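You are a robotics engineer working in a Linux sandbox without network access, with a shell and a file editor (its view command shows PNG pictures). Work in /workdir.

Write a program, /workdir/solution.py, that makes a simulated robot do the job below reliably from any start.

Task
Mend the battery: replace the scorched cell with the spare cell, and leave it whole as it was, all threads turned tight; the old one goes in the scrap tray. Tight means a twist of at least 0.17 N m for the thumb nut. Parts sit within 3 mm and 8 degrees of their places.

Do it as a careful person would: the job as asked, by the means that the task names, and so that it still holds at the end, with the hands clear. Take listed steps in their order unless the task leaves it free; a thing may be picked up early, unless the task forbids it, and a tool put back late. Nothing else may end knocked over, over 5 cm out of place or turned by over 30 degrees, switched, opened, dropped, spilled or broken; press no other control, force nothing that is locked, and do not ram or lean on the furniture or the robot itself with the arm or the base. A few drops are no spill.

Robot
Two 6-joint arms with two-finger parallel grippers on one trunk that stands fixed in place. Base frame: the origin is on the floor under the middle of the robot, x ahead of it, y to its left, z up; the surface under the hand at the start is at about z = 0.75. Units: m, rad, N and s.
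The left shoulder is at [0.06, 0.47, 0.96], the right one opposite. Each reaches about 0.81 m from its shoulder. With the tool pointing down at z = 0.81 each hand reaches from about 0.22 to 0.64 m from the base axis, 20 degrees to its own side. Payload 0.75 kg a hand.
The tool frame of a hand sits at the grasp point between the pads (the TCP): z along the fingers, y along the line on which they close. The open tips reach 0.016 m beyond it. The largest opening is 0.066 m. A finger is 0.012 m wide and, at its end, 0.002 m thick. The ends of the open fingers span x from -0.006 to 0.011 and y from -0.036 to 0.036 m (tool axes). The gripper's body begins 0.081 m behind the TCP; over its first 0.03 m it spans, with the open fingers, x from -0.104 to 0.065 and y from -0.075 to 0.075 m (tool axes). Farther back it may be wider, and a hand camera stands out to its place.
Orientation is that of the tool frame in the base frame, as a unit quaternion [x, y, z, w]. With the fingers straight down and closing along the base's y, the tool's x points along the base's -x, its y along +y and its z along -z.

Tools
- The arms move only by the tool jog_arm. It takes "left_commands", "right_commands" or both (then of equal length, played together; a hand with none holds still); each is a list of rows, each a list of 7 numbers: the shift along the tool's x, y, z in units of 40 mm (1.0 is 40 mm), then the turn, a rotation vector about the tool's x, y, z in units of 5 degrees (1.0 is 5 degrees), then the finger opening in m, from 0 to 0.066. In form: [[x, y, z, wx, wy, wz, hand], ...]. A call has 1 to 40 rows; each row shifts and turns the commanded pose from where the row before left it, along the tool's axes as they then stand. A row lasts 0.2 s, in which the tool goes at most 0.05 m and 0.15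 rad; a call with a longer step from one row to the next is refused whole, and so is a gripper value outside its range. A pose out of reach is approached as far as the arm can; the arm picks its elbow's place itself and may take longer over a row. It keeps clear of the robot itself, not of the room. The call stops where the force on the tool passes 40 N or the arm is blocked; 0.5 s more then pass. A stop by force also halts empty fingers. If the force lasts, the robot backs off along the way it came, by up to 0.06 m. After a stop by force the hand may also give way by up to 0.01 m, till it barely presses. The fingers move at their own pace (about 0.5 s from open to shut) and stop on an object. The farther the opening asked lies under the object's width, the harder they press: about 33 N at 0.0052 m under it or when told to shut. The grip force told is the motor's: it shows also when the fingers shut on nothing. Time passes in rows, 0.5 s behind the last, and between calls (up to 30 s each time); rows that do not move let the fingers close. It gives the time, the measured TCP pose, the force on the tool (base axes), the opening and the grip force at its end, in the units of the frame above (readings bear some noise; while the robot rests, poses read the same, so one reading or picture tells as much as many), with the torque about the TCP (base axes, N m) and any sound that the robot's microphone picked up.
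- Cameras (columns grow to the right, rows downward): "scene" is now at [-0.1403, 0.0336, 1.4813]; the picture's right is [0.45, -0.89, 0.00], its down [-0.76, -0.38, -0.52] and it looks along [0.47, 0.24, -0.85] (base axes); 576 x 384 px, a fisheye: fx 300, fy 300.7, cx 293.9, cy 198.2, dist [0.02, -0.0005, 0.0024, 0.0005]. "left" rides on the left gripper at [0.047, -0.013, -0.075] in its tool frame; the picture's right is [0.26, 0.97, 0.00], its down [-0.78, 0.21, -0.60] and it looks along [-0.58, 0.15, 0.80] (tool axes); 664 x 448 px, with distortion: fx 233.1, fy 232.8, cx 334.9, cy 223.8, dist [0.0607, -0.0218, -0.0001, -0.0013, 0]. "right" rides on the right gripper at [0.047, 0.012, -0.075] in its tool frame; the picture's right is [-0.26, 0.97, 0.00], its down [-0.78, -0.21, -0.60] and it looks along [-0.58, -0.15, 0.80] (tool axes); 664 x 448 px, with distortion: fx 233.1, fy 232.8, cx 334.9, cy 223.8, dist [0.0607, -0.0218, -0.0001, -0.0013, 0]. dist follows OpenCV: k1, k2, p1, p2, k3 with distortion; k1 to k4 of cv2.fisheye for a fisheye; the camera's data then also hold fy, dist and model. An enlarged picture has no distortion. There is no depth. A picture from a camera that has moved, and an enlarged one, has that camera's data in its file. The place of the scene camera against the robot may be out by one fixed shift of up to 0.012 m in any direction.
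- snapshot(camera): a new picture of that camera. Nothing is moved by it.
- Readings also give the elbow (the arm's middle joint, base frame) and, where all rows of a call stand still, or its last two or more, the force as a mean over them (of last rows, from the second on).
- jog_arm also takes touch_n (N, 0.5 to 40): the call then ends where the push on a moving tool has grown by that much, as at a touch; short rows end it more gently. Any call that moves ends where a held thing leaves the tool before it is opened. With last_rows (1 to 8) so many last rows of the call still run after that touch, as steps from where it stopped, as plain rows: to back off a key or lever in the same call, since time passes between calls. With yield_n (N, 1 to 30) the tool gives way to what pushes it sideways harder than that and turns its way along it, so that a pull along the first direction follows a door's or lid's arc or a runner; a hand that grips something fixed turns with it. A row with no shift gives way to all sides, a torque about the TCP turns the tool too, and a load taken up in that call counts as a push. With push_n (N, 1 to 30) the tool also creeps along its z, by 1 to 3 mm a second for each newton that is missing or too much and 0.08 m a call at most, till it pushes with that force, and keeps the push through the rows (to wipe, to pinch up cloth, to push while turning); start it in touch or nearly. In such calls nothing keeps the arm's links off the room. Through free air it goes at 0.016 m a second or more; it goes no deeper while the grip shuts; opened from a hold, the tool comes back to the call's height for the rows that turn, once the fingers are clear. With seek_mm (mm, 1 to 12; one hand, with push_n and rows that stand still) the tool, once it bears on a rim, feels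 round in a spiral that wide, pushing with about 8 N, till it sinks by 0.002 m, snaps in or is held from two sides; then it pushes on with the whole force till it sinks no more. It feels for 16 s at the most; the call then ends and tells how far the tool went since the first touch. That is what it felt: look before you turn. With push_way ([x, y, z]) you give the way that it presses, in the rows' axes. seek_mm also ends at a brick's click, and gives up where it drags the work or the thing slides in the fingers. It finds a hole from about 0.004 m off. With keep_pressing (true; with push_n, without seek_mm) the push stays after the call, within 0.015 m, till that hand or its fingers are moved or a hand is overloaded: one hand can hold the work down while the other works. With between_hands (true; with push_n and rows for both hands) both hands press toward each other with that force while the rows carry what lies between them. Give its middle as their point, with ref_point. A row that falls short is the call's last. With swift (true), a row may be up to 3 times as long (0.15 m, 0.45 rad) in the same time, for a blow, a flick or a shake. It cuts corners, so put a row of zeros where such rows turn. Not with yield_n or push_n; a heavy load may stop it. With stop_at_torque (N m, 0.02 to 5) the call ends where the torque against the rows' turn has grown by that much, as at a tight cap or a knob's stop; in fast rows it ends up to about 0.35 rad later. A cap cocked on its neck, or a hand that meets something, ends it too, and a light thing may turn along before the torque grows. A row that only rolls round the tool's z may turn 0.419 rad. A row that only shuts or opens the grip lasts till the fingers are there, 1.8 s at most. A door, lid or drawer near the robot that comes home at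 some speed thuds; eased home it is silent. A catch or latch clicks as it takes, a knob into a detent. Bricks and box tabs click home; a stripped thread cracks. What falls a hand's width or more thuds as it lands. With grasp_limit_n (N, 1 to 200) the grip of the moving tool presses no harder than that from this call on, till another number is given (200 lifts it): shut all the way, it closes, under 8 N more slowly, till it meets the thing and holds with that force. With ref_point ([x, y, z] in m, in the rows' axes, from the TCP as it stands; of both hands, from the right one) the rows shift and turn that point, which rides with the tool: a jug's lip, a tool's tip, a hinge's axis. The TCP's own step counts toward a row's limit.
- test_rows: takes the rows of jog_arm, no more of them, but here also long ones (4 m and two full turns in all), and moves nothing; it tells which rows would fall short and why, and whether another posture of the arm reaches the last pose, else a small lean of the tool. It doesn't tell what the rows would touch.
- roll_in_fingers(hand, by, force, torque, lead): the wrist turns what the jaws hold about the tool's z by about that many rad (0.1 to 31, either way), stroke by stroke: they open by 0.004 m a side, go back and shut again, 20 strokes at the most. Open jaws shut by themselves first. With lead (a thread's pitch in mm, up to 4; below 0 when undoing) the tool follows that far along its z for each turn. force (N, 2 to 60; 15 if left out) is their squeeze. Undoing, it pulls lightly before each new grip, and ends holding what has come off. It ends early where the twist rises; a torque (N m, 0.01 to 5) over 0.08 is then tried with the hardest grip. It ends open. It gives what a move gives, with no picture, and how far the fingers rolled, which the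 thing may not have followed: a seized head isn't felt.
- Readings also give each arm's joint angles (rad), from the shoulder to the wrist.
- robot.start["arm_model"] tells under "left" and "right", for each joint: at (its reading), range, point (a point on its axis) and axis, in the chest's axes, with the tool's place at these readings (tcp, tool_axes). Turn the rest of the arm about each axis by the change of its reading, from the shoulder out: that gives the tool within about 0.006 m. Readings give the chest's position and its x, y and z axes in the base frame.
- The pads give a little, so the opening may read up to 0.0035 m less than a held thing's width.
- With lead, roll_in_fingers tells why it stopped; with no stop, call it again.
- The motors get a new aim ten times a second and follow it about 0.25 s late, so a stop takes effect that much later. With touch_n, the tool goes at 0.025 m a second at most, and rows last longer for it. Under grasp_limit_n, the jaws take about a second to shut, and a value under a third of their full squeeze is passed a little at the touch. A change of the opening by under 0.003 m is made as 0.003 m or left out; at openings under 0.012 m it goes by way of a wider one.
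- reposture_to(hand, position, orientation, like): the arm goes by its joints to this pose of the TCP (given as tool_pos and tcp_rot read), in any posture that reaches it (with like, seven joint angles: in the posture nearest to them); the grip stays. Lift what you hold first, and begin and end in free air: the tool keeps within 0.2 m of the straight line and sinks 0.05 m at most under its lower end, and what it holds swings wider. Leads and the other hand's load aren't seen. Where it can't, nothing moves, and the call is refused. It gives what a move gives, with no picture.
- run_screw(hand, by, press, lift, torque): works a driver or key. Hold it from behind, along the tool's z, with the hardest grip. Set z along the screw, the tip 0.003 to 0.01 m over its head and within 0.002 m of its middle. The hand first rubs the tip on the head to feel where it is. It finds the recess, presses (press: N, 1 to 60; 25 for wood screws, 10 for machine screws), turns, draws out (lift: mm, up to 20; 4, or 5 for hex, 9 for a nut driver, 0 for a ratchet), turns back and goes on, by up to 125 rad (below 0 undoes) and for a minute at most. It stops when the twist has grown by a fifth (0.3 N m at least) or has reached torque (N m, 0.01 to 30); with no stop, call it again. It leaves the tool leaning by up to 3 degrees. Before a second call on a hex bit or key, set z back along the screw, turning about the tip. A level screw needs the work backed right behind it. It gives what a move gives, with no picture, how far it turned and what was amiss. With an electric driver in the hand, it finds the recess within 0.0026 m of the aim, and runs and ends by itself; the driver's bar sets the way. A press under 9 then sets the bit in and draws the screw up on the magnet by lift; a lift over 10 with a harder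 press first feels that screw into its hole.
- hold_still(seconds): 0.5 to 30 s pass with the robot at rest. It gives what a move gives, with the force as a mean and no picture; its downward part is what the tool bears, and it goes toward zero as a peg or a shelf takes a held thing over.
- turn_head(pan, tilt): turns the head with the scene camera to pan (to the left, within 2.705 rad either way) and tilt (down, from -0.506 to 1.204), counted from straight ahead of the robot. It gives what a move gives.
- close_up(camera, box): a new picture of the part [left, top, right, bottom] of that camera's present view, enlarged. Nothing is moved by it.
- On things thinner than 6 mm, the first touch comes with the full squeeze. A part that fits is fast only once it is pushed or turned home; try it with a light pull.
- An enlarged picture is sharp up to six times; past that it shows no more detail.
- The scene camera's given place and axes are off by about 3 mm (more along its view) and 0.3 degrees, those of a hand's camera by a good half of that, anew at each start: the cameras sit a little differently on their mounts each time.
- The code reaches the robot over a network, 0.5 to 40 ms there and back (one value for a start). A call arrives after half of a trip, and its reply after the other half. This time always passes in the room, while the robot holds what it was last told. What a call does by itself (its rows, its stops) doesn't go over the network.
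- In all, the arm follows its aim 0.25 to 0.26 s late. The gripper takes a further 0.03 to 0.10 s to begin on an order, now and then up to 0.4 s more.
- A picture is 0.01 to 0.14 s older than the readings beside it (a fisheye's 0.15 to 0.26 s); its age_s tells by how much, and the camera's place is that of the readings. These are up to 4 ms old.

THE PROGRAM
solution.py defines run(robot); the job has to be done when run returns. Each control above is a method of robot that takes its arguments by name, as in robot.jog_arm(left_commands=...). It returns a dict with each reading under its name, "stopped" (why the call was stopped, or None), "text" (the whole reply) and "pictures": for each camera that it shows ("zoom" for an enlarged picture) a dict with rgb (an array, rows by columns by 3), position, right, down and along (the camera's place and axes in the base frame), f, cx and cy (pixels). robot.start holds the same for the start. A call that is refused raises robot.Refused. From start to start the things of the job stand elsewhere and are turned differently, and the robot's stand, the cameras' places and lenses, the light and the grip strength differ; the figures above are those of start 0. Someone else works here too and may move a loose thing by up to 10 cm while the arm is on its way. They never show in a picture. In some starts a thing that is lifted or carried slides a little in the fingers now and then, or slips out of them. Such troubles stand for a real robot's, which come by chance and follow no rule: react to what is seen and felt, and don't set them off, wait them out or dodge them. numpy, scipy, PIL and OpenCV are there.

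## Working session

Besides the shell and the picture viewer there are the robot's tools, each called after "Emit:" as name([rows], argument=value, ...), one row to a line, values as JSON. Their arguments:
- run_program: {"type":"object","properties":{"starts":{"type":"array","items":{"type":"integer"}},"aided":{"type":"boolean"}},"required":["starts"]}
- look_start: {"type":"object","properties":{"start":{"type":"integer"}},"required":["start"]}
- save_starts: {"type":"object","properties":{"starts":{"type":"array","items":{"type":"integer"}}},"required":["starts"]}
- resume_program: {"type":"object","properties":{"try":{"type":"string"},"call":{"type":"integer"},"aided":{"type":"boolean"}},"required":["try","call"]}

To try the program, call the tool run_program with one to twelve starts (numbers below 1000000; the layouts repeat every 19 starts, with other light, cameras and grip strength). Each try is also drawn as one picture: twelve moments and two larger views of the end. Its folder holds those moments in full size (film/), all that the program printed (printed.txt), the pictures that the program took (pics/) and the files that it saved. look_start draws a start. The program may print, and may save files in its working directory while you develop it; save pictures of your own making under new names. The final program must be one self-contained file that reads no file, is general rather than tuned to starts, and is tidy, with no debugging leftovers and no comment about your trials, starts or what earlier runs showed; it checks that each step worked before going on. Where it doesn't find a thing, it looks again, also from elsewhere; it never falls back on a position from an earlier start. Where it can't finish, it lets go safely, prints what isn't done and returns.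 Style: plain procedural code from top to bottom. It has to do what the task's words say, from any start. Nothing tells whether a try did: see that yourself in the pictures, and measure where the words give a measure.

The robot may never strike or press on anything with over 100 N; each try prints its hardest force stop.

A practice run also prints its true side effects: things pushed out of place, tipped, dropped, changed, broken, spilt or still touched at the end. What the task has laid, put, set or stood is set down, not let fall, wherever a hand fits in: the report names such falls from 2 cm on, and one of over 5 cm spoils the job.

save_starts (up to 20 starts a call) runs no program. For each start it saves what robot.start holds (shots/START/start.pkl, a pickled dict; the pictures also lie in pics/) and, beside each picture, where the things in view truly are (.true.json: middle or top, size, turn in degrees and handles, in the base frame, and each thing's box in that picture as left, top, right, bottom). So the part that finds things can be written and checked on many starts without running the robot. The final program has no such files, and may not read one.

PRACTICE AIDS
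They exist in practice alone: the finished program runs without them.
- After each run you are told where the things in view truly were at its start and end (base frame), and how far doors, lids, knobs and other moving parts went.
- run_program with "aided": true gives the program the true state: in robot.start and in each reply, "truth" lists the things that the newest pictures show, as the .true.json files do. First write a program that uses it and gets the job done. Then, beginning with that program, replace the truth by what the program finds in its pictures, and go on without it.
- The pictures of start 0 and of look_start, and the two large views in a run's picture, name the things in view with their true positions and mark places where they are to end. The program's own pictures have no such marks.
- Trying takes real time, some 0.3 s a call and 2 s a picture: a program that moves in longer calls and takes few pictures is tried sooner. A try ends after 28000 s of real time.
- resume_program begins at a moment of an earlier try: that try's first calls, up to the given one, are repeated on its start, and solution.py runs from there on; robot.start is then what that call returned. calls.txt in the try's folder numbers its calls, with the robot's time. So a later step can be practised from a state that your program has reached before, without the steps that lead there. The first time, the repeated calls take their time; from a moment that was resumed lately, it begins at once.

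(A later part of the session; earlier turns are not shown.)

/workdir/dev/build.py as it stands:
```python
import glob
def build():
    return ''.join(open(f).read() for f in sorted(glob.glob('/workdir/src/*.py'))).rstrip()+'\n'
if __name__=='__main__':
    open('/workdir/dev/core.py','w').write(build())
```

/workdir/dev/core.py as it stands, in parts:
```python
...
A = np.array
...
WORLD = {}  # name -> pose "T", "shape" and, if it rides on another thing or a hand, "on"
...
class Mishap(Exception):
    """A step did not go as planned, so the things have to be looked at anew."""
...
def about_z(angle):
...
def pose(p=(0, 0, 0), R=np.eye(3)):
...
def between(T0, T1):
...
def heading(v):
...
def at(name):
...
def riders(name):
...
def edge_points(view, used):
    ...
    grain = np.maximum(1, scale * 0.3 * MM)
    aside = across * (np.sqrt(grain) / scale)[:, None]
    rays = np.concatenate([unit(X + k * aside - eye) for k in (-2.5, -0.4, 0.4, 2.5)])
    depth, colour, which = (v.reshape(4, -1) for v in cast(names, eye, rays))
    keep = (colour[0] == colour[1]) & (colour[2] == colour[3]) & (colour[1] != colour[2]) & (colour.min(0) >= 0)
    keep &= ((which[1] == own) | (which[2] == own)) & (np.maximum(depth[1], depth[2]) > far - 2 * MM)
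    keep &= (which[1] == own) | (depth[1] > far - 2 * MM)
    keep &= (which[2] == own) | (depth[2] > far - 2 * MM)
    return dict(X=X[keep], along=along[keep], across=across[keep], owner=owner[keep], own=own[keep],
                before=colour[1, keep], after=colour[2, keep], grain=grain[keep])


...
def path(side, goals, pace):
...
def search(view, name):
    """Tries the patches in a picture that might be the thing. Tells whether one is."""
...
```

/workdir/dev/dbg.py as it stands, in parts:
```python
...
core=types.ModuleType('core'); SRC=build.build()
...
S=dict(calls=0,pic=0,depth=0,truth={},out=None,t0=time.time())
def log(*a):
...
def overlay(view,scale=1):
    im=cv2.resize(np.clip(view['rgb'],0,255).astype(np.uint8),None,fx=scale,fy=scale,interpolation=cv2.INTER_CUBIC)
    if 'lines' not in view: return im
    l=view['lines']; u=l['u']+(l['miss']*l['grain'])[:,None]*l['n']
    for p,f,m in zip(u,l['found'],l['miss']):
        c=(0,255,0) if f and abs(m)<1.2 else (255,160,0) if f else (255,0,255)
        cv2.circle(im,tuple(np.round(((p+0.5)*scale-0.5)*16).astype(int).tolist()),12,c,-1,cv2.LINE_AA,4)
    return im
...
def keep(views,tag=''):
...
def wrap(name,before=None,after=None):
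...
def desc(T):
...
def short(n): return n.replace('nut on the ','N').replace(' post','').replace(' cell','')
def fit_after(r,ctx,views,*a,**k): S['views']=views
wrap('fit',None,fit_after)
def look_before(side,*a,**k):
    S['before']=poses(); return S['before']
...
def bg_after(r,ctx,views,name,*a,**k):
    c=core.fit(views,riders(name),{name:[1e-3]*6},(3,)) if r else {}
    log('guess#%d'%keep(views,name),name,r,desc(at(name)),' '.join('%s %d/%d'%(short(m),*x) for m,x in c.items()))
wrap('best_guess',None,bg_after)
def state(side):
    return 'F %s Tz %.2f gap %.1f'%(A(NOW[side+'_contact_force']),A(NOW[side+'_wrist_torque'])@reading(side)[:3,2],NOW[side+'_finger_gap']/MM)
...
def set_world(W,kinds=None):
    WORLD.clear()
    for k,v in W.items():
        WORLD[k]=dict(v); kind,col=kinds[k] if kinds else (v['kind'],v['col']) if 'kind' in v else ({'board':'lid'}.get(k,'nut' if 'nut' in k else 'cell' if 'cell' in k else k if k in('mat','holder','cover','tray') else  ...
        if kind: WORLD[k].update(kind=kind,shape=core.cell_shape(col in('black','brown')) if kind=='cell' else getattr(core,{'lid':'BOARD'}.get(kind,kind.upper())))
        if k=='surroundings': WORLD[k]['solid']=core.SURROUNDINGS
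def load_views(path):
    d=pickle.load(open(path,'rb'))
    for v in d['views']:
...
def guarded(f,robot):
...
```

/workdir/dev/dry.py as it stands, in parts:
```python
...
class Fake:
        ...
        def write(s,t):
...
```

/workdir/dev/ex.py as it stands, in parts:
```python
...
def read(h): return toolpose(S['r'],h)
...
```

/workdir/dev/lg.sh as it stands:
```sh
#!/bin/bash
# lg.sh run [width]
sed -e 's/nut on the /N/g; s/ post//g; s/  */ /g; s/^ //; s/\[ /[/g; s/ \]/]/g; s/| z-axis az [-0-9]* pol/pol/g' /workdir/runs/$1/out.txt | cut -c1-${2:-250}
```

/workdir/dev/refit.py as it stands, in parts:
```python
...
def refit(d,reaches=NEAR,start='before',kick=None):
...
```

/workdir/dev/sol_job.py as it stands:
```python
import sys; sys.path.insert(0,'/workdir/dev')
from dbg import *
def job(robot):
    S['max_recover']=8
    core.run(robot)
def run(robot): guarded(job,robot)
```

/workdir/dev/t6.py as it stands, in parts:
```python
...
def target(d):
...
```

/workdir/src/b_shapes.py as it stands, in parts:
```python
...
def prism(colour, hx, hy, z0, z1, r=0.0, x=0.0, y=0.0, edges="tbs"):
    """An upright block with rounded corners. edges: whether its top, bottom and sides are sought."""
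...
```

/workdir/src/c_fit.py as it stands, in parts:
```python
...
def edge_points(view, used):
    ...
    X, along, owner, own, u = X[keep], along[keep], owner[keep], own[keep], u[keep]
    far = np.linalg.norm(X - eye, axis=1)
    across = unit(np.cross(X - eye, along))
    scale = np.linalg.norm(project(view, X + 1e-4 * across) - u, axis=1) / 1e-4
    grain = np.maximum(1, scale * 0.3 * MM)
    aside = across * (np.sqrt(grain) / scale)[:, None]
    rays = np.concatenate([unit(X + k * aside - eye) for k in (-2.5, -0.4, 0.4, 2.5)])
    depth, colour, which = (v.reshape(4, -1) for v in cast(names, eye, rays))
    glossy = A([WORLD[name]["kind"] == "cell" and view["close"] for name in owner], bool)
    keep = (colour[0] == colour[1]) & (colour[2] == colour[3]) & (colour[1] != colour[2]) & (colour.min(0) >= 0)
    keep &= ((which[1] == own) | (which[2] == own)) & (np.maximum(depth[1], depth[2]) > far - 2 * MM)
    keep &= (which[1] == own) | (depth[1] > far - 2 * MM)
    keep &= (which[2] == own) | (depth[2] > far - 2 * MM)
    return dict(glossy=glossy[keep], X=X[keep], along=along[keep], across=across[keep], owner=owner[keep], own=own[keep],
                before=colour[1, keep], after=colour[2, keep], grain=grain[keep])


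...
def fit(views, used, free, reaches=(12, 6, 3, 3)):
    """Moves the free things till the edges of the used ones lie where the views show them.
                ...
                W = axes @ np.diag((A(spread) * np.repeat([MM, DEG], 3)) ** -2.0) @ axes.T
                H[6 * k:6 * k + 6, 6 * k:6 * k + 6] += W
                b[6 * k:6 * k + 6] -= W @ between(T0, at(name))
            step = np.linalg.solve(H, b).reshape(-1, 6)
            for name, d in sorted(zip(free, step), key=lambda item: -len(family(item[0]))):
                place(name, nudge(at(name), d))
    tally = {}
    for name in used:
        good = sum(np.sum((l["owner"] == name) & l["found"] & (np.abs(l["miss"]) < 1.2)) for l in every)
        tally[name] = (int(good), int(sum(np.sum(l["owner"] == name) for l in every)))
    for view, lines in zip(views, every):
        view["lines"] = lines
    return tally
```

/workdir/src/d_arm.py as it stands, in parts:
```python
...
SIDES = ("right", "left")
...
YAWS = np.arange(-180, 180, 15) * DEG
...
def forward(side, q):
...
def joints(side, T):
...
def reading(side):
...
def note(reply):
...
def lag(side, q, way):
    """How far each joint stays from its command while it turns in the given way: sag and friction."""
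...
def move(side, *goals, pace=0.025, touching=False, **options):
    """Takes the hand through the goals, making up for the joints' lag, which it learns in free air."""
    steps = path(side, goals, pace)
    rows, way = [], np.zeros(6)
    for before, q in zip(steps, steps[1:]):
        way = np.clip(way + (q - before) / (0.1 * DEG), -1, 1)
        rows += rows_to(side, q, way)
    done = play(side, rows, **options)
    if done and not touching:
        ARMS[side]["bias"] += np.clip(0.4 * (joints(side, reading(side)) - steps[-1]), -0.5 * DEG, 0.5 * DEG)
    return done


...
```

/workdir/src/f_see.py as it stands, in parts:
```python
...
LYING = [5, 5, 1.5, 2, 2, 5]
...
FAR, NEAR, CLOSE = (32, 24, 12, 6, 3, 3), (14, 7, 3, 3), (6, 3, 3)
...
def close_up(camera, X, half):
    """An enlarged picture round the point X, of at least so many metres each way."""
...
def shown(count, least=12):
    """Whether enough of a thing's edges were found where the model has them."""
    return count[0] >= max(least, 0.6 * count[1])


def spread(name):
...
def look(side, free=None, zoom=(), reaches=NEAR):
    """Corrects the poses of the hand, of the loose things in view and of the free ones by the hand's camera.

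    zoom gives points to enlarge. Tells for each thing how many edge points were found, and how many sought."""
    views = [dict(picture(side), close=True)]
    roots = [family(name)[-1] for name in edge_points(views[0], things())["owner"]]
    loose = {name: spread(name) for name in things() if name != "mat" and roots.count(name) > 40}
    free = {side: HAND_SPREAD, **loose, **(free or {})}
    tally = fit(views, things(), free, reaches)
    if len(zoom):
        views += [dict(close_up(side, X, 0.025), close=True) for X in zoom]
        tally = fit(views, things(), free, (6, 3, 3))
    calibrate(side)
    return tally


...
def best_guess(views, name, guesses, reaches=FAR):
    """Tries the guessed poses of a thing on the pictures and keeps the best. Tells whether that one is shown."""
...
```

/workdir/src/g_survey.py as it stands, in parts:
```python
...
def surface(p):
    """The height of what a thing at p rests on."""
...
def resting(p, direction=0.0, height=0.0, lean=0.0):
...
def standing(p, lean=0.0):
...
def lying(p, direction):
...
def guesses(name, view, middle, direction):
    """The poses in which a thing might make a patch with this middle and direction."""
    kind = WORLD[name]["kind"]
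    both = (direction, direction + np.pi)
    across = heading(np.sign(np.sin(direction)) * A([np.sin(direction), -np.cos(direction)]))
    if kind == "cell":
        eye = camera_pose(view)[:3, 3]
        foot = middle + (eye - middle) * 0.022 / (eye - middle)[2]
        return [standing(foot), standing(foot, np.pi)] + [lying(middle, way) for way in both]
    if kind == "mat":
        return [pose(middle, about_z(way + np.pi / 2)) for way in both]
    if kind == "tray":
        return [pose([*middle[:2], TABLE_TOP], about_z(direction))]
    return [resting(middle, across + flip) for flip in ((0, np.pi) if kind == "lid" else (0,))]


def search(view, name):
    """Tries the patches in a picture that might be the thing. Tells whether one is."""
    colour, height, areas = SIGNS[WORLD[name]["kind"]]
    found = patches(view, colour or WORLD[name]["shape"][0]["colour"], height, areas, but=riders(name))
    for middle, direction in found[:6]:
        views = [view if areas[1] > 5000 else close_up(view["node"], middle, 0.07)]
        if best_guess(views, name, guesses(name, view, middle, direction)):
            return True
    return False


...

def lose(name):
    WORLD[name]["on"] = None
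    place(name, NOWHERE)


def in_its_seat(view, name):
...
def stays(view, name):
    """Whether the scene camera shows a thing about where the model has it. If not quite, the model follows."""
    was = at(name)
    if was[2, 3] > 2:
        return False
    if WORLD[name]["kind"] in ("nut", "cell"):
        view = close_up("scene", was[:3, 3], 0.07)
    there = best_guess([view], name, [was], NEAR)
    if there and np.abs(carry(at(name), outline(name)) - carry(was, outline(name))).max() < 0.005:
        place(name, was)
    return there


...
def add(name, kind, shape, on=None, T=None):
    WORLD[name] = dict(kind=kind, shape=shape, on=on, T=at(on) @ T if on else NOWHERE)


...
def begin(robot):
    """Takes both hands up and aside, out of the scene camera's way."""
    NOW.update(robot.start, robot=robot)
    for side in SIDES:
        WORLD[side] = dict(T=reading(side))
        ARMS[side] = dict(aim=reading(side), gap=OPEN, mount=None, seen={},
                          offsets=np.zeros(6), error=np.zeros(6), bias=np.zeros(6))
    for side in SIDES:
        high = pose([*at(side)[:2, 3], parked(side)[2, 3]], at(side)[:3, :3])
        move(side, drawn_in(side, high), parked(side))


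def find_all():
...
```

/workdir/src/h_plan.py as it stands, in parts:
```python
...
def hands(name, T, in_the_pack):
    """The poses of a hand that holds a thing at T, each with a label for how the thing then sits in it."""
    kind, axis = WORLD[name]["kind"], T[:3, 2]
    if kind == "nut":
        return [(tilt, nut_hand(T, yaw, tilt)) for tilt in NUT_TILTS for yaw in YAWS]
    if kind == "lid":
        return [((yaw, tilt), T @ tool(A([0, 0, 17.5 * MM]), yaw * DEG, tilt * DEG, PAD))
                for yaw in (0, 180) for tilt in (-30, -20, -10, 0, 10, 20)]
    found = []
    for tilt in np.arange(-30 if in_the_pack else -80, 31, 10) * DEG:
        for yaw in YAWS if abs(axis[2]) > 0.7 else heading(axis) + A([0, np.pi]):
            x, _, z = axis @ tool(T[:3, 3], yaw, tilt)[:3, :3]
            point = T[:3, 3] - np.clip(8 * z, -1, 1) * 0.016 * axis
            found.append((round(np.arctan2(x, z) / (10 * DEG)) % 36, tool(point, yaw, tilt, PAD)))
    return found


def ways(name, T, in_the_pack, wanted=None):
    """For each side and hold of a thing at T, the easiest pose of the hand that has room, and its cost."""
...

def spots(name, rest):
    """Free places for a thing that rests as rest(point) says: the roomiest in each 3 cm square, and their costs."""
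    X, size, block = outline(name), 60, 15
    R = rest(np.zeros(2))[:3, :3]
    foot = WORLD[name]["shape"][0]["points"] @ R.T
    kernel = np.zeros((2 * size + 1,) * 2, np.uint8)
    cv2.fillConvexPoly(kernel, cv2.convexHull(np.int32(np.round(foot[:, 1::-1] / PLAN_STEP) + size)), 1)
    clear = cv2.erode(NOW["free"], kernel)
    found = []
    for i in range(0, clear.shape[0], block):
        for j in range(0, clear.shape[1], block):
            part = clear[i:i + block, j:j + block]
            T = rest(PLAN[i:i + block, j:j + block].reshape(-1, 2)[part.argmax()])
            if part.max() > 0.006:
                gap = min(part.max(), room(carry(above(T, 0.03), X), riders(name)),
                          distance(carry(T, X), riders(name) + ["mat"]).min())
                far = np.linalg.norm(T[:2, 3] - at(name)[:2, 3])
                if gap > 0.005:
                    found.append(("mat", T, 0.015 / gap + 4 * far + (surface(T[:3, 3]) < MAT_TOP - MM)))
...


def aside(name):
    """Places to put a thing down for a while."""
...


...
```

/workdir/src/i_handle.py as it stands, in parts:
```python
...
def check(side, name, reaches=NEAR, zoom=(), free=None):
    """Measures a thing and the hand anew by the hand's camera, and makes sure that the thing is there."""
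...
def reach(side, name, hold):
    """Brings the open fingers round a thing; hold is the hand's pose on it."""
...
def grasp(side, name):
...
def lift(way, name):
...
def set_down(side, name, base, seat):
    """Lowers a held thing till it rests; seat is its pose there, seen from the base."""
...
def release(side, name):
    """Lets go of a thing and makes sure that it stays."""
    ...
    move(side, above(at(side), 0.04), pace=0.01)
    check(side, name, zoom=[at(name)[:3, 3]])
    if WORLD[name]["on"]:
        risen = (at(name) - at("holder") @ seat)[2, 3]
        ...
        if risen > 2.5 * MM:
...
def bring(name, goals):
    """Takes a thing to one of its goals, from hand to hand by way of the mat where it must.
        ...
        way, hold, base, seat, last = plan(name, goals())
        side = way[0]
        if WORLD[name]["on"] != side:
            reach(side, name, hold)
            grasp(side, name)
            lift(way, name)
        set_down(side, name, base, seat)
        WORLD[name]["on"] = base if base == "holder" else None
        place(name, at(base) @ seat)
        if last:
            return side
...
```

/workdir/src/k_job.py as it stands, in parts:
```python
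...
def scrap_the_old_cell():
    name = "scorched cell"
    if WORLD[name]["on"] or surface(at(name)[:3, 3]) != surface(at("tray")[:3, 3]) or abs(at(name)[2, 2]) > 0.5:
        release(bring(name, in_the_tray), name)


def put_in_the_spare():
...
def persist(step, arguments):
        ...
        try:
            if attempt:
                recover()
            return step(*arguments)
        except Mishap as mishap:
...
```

```bash
cd /workdir && export OMP_NUM_THREADS=1 OPENBLAS_NUM_THREADS=1; sed -i 's/glossy = A(\[WORLD\[name\]\["kind"\] == "cell" and view\["close"\] for name in owner\], bool)/glossy = A([WORLD[name]["kind"] in ("cell", "nut") and view["close"] for name in owner], bool)/' src/c_fit.py && grep -n "glossy = " src/c_fit.py && python3 dev/t6.py 2 | grep nut; cat > dev/t7.py <<'E'
# how the fitted nut pose relative to the hand changes against the saved fit
import sys; sys.path.insert(0,'/workdir/dev')
from t6 import *
def two(f):
    d=load_views(f)
    if d['tag'] not in SIDES: return
    n=target(d)
    if not n or n not in NUTS or len(d['views'])<2: return
    side=d['tag']; r0=(at(n)-at(side))[:3,3]; refit(d,CLOSE,'world'); r1=(at(n)-at(side))[:3,3]
    return np.r_[(r1-r0)@at(side)[:3,:3]/MM]
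F=sorted(glob.glob('/workdir/runs/022_start*/ov/*.pkl'))
with mp.Pool(2) as p: R=A([r for r in p.map(two,F[::3],8) if r is not None])
np.set_printoptions(precision=2); print(len(R),R.mean(0),R.std(0),np.abs(R).max(0))
E
python3 dev/t7.py
```

```text
122:    glossy = A([WORLD[name]["kind"] in ("cell", "nut") and view["close"] for name in owner], bool)
('nut', 'None') 23 min [ 0.85  0.93  0.96 60.  ] p10 [0.92 0.94 0.99] ['24:120', '21:166', '32:043'] | null 22 max [0.5  0.5  0.56] p80 [0.25 0.34 0.41]
('nut', 'hand') 55 min [ 0.81  0.85  0.85 19.  ] p10 [0.94 0.95 0.96] ['26:044', '28:044', '32:041'] | null 0
('nut', 'holder') 179 min [ 0.59  0.65  0.76 44.  ] p10 [0.93 0.97 0.99] ['21:186', '24:036', '21:008'] | null 0
139 [ 0.02  0.01 -0.05] [0.08 0.03 0.22] [0.49 0.23 2.28]
```

```bash
cd /workdir && cat > /tmp/m.py <<'E'
import re,glob,numpy as np
for touching in (False,True):
  R=[]
  for f in glob.glob('/workdir/runs/022_start*/out.txt'):
    if any(s in f for s in ('t28','t31','t34')): continue
    for l in open(f):
        m=re.search(r'move (\w+) (\d+) miss \[([^]]*)\]',l)
        if m and ('touching\': True' in l)==touching and 'stop_at' not in l:
            v=np.array(m.group(3).split(),float); R.append((np.linalg.norm(v[:3]),np.linalg.norm(v[3:]),f[14:25],l[:12]))
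  print(len(R),[r for r in sorted(R,reverse=True)[:5]]); print(sorted(R,key=lambda r:-r[1])[:3]); print(np.percentile([r[0] for r in R],[50,90,99]))
E
python3 /tmp/m.py | sed 's/np.float64//g; s/\([0-9]\.[0-9]\)[0-9]*/\1/g'
```

```text
763 [((506.0), (45.9), '022_start25', ' 334  372.6 '), ((324.6), (14.8), '022_start25', ' 342  374.5 '), ((317.0), (9.3), '022_start25', ' 350  376.4 '), ((175.6), (15.6), '022_start25', ' 358  378.2 '), ((162.5), (15.7), '022_start25', ' 330  362.5 ')]
[((506.0), (45.9), '022_start25', ' 334  372.6 '), ((162.5), (15.7), '022_start25', ' 330  362.5 '), ((175.6), (15.6), '022_start25', ' 358  378.2 ')]
[  1.7   3.5 140.2]
160 [((6.4), (0.7), '022_start25', ' 205  236.1 '), ((5.2), (0.7), '022_start32', ' 290  345.5 '), ((4.5), (0.6), '022_start32', ' 183  230.4 '), ((4.2), (0.3), '022_start21', ' 170  323.7 '), ((4.0), (1.0), '022_start24', '  29   51.0 ')]
[((2.8), (1.1), '022_start24', '  85  164.4 '), ((2.2), (1.1), '022_start24', ' 116  229.8 '), ((2.9), (1.0), '022_start24', ' 182  350.9 ')]
[1.6 3.1 4.8]
```

```bash
cd /workdir && sed -i "s/('t28','t31','t34')/('t28','t31','t34','t25')/" /tmp/m.py && python3 /tmp/m.py | sed 's/np.float64//g; s/\([0-9]\.[0-9]\)[0-9]*/\1/g' | head -3; bash dev/lg.sh 022_start25 200 | awk '$1>=316 && $1<=334' | grep -v guess | sed -e 's/ d \[[^|]*|/ |/' | cut -c1-170
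```

```text
694 [((14.7), (0.6), '022_start21', ' 724 1094.8 '), ((10.1), (1.2), '022_start21', ' 783 1134.1 '), ((8.1), (0.4), '022_start21', ' 767 1124.2 '), ((7.4), (0.3), '022_start21', ' 391  568.2 '), ((7.2), (0.9), '022_start21', ' 742 1102.6 ')]
[((10.1), (1.2), '022_start21', ' 783 1134.1 '), ((2.1), (1.2), '022_start24', ' 318  499.1 '), ((4.6), (1.1), '022_start26', ' 238  281.8 ')]
[1.7 3.4 6.2]
320 355.4 travel left (256.6 332.3 1090.0 yaw -35 lean -0 q [-33 -11 94 1 98 4])
321 357.5 move left 5 miss [125.2 -28.3 97.6 8.2 2.3 -13.1] F [-11. 5.9 -11.8] Tz -0.08 gap 33.1 
321 357.5 travel right (438.1 -135.4 956.0 yaw 45 lean -0 q [42 42 54 1 84 -5])
322 360.5 move right 5 miss [0.3 0.2 -1. -0. 0.2 0.2] F [-11.4 -9.1 -3.4] Tz 0.00 gap 33.1 
323 360.5 look#131 right | mat 215/215 holder 141/162 first 69/100 second 8/8 board 26/87 cover 92/132 N
329 360.5 travel left (256.6 332.3 1090.0 yaw -35 lean -0 q [-33 -11 94 1 98 4])
330 362.5 move left 5 miss [126.2 -28.8 98.4 8. 1.9 -13.4] F [-1.1 0.9 1.4] Tz -0.06 gap 33.1 
330 362.5 travel right (286.5 113.7 956.0 yaw 75 lean -30 q [68 49 47 5 54 -10])
331 366.5 move right 5 miss [-1.1 -1.4 -2.3 -0.4 -0.2 -0.1] F [-5.3 -14. -1.5] Tz 0.09 gap 33.1 
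332 366.5 look#138 right | tray 46/46
332 366.5 travel right (256.6 -332.3 1090.0 yaw 35 lean -0 q [37 -12 96 1 96 0])
333 371.9 move right 5 miss [0.4 0.6 2.7 0.6 -0. 0.3] F [4.9 4.3 2.5] Tz -0.04 gap 33.1 
333 371.9 travel left (288.1 -136.3 956.0 yaw -75 lean -30 q [-69 52 42 -4 58 10])
334 372.6 move left 5 miss [95.4 439.3 232.3 34.8 13.4 26.8] F [-10.7 6. -12.2] Tz -0.01 gap 33.1 
```

```bash
cd /workdir && cp -r src /tmp/src_022 && python3 - <<'E'
import re
def sub(f,a,b,n=1):
    s=open(f).read(); assert s.count(a)>=1,(f,a); open(f,'w').write(s.replace(a,b) if n==0 else s.replace(a,b,n))
# shapes
sub('src/b_shapes.py','''x=350)]
''','''x=350)]
PLATFORM = [prism("any", 200, 700, 0, 835, x=-22)]  # the robot's own, in the base frame
''')
sub('src/g_survey.py','''    NOW.update(robot.start, robot=robot)
''','''    NOW.update(robot.start, robot=robot, share=0.55)
    WORLD["platform"] = dict(T=pose(), solid=PLATFORM)
''')
# fit
sub('src/c_fit.py','(np.abs(l["miss"]) < 1.2)','(np.abs(l["miss"]) < 2)')
sub('src/c_fit.py','''    return dict(glossy=glossy[keep], X=X[keep], along=along[keep], across=across[keep], owner=owner[keep], own=own[keep],
                before=colour[1, keep], after=colour[2, keep], grain=grain[keep])''','''    return dict(X=X[keep], along=along[keep], across=across[keep], owner=owner[keep], own=own[keep],
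                before=colour[1, keep], after=colour[2, keep], grain=grain[keep], glossy=glossy[keep])''')
# arm
sub('src/d_arm.py','''    if done and not touching:
        ARMS[side]["bias"] +=''','''    if done and np.linalg.norm(between(reading(side), forward(side, steps[-1]))[:3]) > 0.022:
        q = joints(side, reading(side))
        ARMS[side]["aim"] = forward(side, q - lag(side, q, 0))
        raise Mishap(f"the {side} arm fell short")
    if done and not touching:
        ARMS[side]["bias"] +=''')
# see
sub('src/f_see.py','max(least, 0.6 * count[1])','max(least, NOW["share"] * count[1])')
sub('src/f_see.py','''        views += [dict(close_up(side, X, 0.025), close=True) for X in zoom]
''','''        views += [dict(close_up(side, X, 0.025), close=True) for X in zoom]
        if np.linalg.norm(np.subtract(views[-1]["position"], views[0]["position"])) > 0.5 * MM:
            note(NOW["robot"].hold_still(seconds=0.5))
            return look(side, free, zoom, reaches)
''')
# survey
sub('src/g_survey.py','''    for middle, direction in found[:6]:
''','''    if "last" in WORLD[name]:
        found.sort(key=lambda patch: np.linalg.norm(patch[0][:2] - WORLD[name]["last"]))
    for middle, direction in found[:6]:
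''')
sub('src/g_survey.py','''def lose(name):
    WORLD[name]["on"] = None
''','''def lose(name):
    if at(name)[2, 3] < 2:
        WORLD[name]["last"] = at(name)[:2, 3]
    WORLD[name]["on"] = None
''')
sub('src/g_survey.py','''    there = best_guess([view], name, [was], NEAR)
''','''    WORLD[name]["last"] = was[:2, 3]
    there = best_guess([view], name, [was], NEAR)
''')
# plan
s=open('src/h_plan.py').read()
s=s[:s.index('def aside(name):')]+'''def aside(name, laid_too=False):
    """Places to put a thing down for a while. A cell stands there, on either end, or may also be laid."""
    if WORLD[name]["kind"] != "cell":
        return spots(name, lambda p: resting(p, heading(at(name)[:3, 0])), 80)
    found = spots(name, standing, 60) + spots(name, lambda p: standing(p, np.pi), 60)
    for direction in YAWS[::3] if laid_too else []:
        found += spots(name, lambda p: lying(p, direction), 20)
    return found


def cheapest(name, stops, wanted=None):
    """For each way to hold a thing, the easiest of the stops: the cost, the hand's pose there and the stop."""
    best = {}
    for base, T, extra in stops:
        for way, (cost, H) in ways(name, T, base == "holder", wanted).items():
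            if cost + extra < best.get(way, [np.inf])[0]:
                best[way] = (cost + extra, H, base, T)
    return best


def plan(name, goals):
    """The next leg on the easiest route to one of the goals (each what it rests on, a pose and a cost).

    Gives the side and hold, the hand's pose on the thing, what that is to rest on, its pose seen from there,
    and whether that is a goal."""
    on = WORLD[name]["on"]
    here = {WORLD[name]["way"]: (0, at(on))} if on in SIDES else ways(name, at(name), on == "holder")
    stops = goals
    for relays in range(3):
        legs = cheapest(name, stops, here)
        if legs:
            break
        onward = cheapest(name, stops)
        stops = [(base, T, extra + min(costs)) for base, T, extra in aside(name, relays > 0)
                 if (costs := [cost + onward[way][0] for way, (cost, _) in ways(name, T, False, onward).items()])]
    else:
        raise RuntimeError(f"no hand has a way to move the {name}")
    way = min(legs, key=lambda way: here[way][0] + legs[way][0] + WORLD[name]["failed"].count(way))
    _, H, base, T = legs[way]
    hold = inv(at(name)) @ here[way][1]
    if WORLD[name]["kind"] != "lid":
        T = T @ pose(R=about_z(heading((inv(T) @ H @ inv(hold))[:3, 0])))
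    return way, hold, base, inv(at(base)) @ T, not relays


'''
s=s.replace('def spots(name, rest):','def spots(name, rest, count):').replace('[:80]','[:count]')
s=s.replace('np.arange(-30 if in_the_pack else -80, 31, 10) * DEG','(np.arange(-30, 31, 10) if in_the_pack else np.arange(-80, 51, 10)) * DEG')
open('src/h_plan.py','w').write(s)
sub('src/g_survey.py','T=at(on) @ T if on else NOWHERE)','T=at(on) @ T if on else NOWHERE, failed=[])')
sub('src/i_handle.py','''        side = way[0]
        if WORLD[name]["on"] != side:
            reach(side, name, hold)
            grasp(side, name)
            lift(way, name)
        set_down(side, name, base, seat)
''','''        side = way[0]
        WORLD[name]["failed"].append(way)
        if WORLD[name]["on"] != side:
            reach(side, name, hold)
            grasp(side, name)
            lift(way, name)
        set_down(side, name, base, seat)
        WORLD[name]["failed"].pop()
''')
sub('src/i_handle.py','''    check(side, name, zoom=[at(name)[:3, 3]])
    if WORLD[name]["on"]:''','''    check(side, name, FAR if spread(name) == LYING else NEAR, [at(name)[:3, 3]])
    if WORLD[name]["on"]:''')
sub('src/k_job.py','''    if WORLD[name]["on"] or surface(at(name)[:3, 3]) != surface(at("tray")[:3, 3]) or abs(at(name)[2, 2]) > 0.5:
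        release(bring(name, in_the_tray), name)
''','''    if WORLD[name]["on"] or surface(at(name)[:3, 3]) != surface(at("tray")[:3, 3]) or abs(at(name)[2, 2]) > 0.5:
        release(bring(name, in_the_tray), name)
    del WORLD[name]
''')
sub('src/k_job.py','''        try:
            if attempt:
''','''        NOW["share"] = 0.55 - 0.03 * attempt
        try:
            if attempt:
''')
# dev
sub('dev/dbg.py',"        if k=='surroundings': WORLD[k]['solid']=core.SURROUNDINGS","        if k=='surroundings': WORLD[k]['solid']=core.SURROUNDINGS\n        if kind: WORLD[k].setdefault('failed',[])\n    WORLD['platform']=dict(T=pose(),solid=core.PLATFORM); NOW.setdefault('share',0.55)")
sub('dev/dbg.py',"abs(m)<1.2","abs(m)<2")
sub('dev/dbg.py',"""    c=core.fit(views,riders(name),{name:[1e-3]*6},(3,)) if r else {}
    log('guess#%d'%keep(views,name),name,r,desc(at(name)),' '.join('%s %d/%d'%(short(m),*x) for m,x in c.items()))
wrap('best_guess',None,bg_after)""","""    c=core.fit(views,riders(name),{name:[1e-3]*6},(3,)) if r else {}
    log('guess#%d'%keep(views,name),name,r,desc(at(name)),' '.join('%s %d/%d'%(short(m),*x) for m,x in c.items()),'TRIED',*['%d/%d'%tuple(x) for x in ctx])
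def bg_before(*a,**k): S['tried']=[]; return S['tried']
wrap('best_guess',bg_before,bg_after)""")
sub('dev/dbg.py',"def fit_after(r,ctx,views,*a,**k): S['views']=views","def fit_after(r,ctx,views,*a,**k):\n    S['views']=views\n    if len(a)>2 and len(a[2])>1: S.setdefault('tried',[]).append(np.sum(list(r.values()),0))")
E
cat > dev/sol_find.py <<'E'
import sys; sys.path.insert(0,'/workdir/dev')
from dbg import *
def job(robot):
    core.begin(robot); core.find_all()
def run(robot): guarded(job,robot)
E
cp dev/sol_find.py solution.py; python3 --version; for s in 26 28 31 34; do echo "== $s"; python3 dev/dry.py runs/022_start$s/cp_found.pkl PLAN,PRINT 2>&1 | grep -v "PLAN N\|PLAN board" | cut -c1-200; done
```

```text
Python 3.13.15
== 26
119 205.5 PLAN scorched cell 18 right from (448.1 -27.2 826.5 yaw 75 lean -10 q [ 47 62 44 5 65 -30]) to mat (384.2 -9.7 816.8 yaw 60 lean -10 q [55 56 58 1 57 -6]) False cpu 9.0
131 225.1 PLAN scorched cell 18 left from (374.9 -10.0 812.7 yaw 0 lean -60 q [ -74 62 68 75 59 -121]) to tray (401.4 372.5 772.1 yaw 59 lean 30 q [ -2 43 99 -31 57 -39]) True cpu 0.4
144 254.0 PLAN spare cell 1 left from (531.9 182.4 769.8 yaw 1 lean -10 q [-33 59 60 7 52 -38]) to mat (496.0 307.1 771.2 yaw -90 lean -7 q [-17 48 82 -10 48 79]) False cpu 23.7
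156 274.0 PLAN spare cell 1 left from (496.0 267.8 768.1 yaw -90 lean 30 q [-35 63 58 25 78 46]) to mat (374.9 -10.0 812.7 yaw -0 lean -60 q [ -74 62 68 75 59 -121]) False cpu 5.9
168 295.4 PLAN spare cell 1 right from (384.2 -9.7 816.8 yaw 60 lean -10 q [55 56 58 1 57 -6]) to holder (448.1 -27.2 826.5 yaw 75 lean -10 q [ 47 62 44 5 65 -30]) True cpu 0.3
time 529.8999999999878 calls 293 cpu 47.791680503
== 28
119 204.9 PLAN scorched cell 18 right from (401.5 -68.4 826.2 yaw 75 lean -0 q [ 50 54 57 0 68 -25]) to mat (335.3 -37.8 816.5 yaw 60 lean -0 q [58 52 63 0 64 -2]) False cpu 9.6
131 224.9 PLAN scorched cell 18 left from (324.9 -40.0 812.7 yaw -0 lean -60 q [ -80 65 62 70 65 -119]) to tray (366.2 249.5 772.1 yaw -91 lean 30 q [-46 49 86 22 68 32]) True cpu 0.5
144 253.4 PLAN spare cell 1 left from (265.0 75.8 768.2 yaw 2 lean -0 q [-63 47 86 0 48 -64]) to mat (343.2 110.0 777.1 yaw -0 lean -1 q [-52 47 83 1 50 -53]) False cpu 33.6
156 271.8 PLAN spare cell 1 left from (322.2 110.0 775.8 yaw -0 lean -40 q [ -70 45 101 68 41 -126]) to mat (334.0 0.8 810.3 yaw 90 lean 50 q [-49 47 93 -93 30 -57]) False cpu 7.9
168 293.2 PLAN spare cell 1 right from (335.3 -7.8 816.5 yaw 60 lean -0 q [59 58 54 0 69 -1]) to holder (401.5 -68.4 826.2 yaw 75 lean 0 q [ 50 54 57 0 68 -25]) True cpu 0.4
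time 529.0999999999877 calls 293 cpu 62.698028423
== 31
117 195.9 PLAN scorched cell 18 right from (350.6 -123.3 826.5 yaw 90 lean -10 q [ 47 37 89 9 46 -49]) to mat (310.2 50.3 816.8 yaw 60 lean -10 q [65 59 52 -1 60 5]) False cpu 7.7
129 216.3 PLAN scorched cell 18 left from (317.4 57.4 811.0 yaw -135 lean -70 q [-36 63 73 -70 82 137]) to tray (333.2 215.7 773.4 yaw -58 lean 20 q [-45 47 87 5 66 10]) True cpu 0.3
142 245.0 PLAN spare cell 1 left from (451.6 79.4 771.4 yaw 177 lean -0 q [-45 65 48 0 67 138]) to mat (363.3 61.3 777.1 yaw -135 lean -3 q [-52 55 66 -3 58 84]) False cpu 31.3
154 265.0 PLAN spare cell 1 left from (375.4 73.4 775.8 yaw -135 lean -40 q [-37 61 66 -44 67 121]) to mat (319.4 55.4 810.3 yaw 30 lean 50 q [-41 61 63 -47 81 -52]) False cpu 8.2
166 285.6 PLAN spare cell 1 right from (310.2 50.3 816.8 yaw 60 lean -10 q [65 59 52 -1 60 5]) to holder (350.6 -123.3 826.5 yaw 90 lean -10 q [ 47 37 89 9 46 -49]) True cpu 0.3
time 514.9999999999854 calls 290 cpu 58.739181113
== 34
117 192.7 PLAN scorched cell 18 right from (353.9 -170.3 826.2 yaw 75 lean -0 q [ 46 36 91 0 53 -29]) to mat (311.3 -9.8 816.5 yaw 60 lean -0 q [61 55 59 0 66 1]) False cpu 6.3
129 212.3 PLAN scorched cell 18 left from (317.4 -4.6 811.0 yaw -135 lean -70 q [-41 69 60 -72 80 128]) to tray (257.4 189.5 773.4 yaw -76 lean 20 q [-58 43 95 7 61 13]) True cpu 0.3
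142 240.2 PLAN spare cell 1 right from (437.2 -14.6 771.4 yaw -3 lean -10 q [53 70 39 -9 66 59]) to mat (278.0 -115.8 777.3 yaw 90 lean -11 q [ 55 38 101 12 32 -44]) False cpu 27.2
155 266.7 PLAN spare cell 1 left from (278.0 -78.2 775.8 yaw -90 lean -40 q [-63 56 77 -59 20 79]) to mat (317.6 -4.4 810.3 yaw 45 lean 50 q [-45 61 62 -55 69 -63]) False cpu 9.2
168 294.8 PLAN spare cell 1 right from (311.3 -9.8 816.5 yaw 60 lean -0 q [61 55 59 0 66 1]) to holder (353.9 -170.3 826.2 yaw 75 lean 0 q [ 46 36 91 0 53 -29]) True cpu 0.3
time 520.3999999999861 calls 292 cpu 53.352027067
```

```bash
cd /workdir && python3 - <<'E'
def sub(f,a,b,n=1):
    s=open(f).read(); assert s.count(a)>=1,(f,a); open(f,'w').write(s.replace(a,b,n))
sub('src/g_survey.py','''np.linalg.norm(patch[0][:2] - WORLD[name]["last"]))''','''np.linalg.norm(patch[0][:2] - WORLD[name]["last"][:2, 3]))''')
sub('src/g_survey.py','''WORLD[name]["last"] = at(name)[:2, 3]''','''WORLD[name]["last"] = at(name)''')
sub('src/g_survey.py','''WORLD[name]["last"] = was[:2, 3]''','''WORLD[name]["last"] = was''')
sub('src/g_survey.py','''    across = heading(np.sign(np.sin(direction)) * A([np.sin(direction), -np.cos(direction)]))
''','')
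sub('src/g_survey.py','''    return [resting(middle, across + flip) for flip in ((0, np.pi) if kind == "lid" else (0,))]
''','''    # The pack and its lid face about the way that they faced before, at first the robot.
    before = heading(WORLD[name].get("last", pose())[:3, 0])
    return [resting(middle, max(A(both) + np.pi / 2, key=lambda way: np.cos(way - before)))]
''')
E
cp dev/sol_job.py solution.py; python3 dev/build.py; python3 -c "
import sys; sys.path.insert(0,'dev'); import core"
```

```text
(no output)
```

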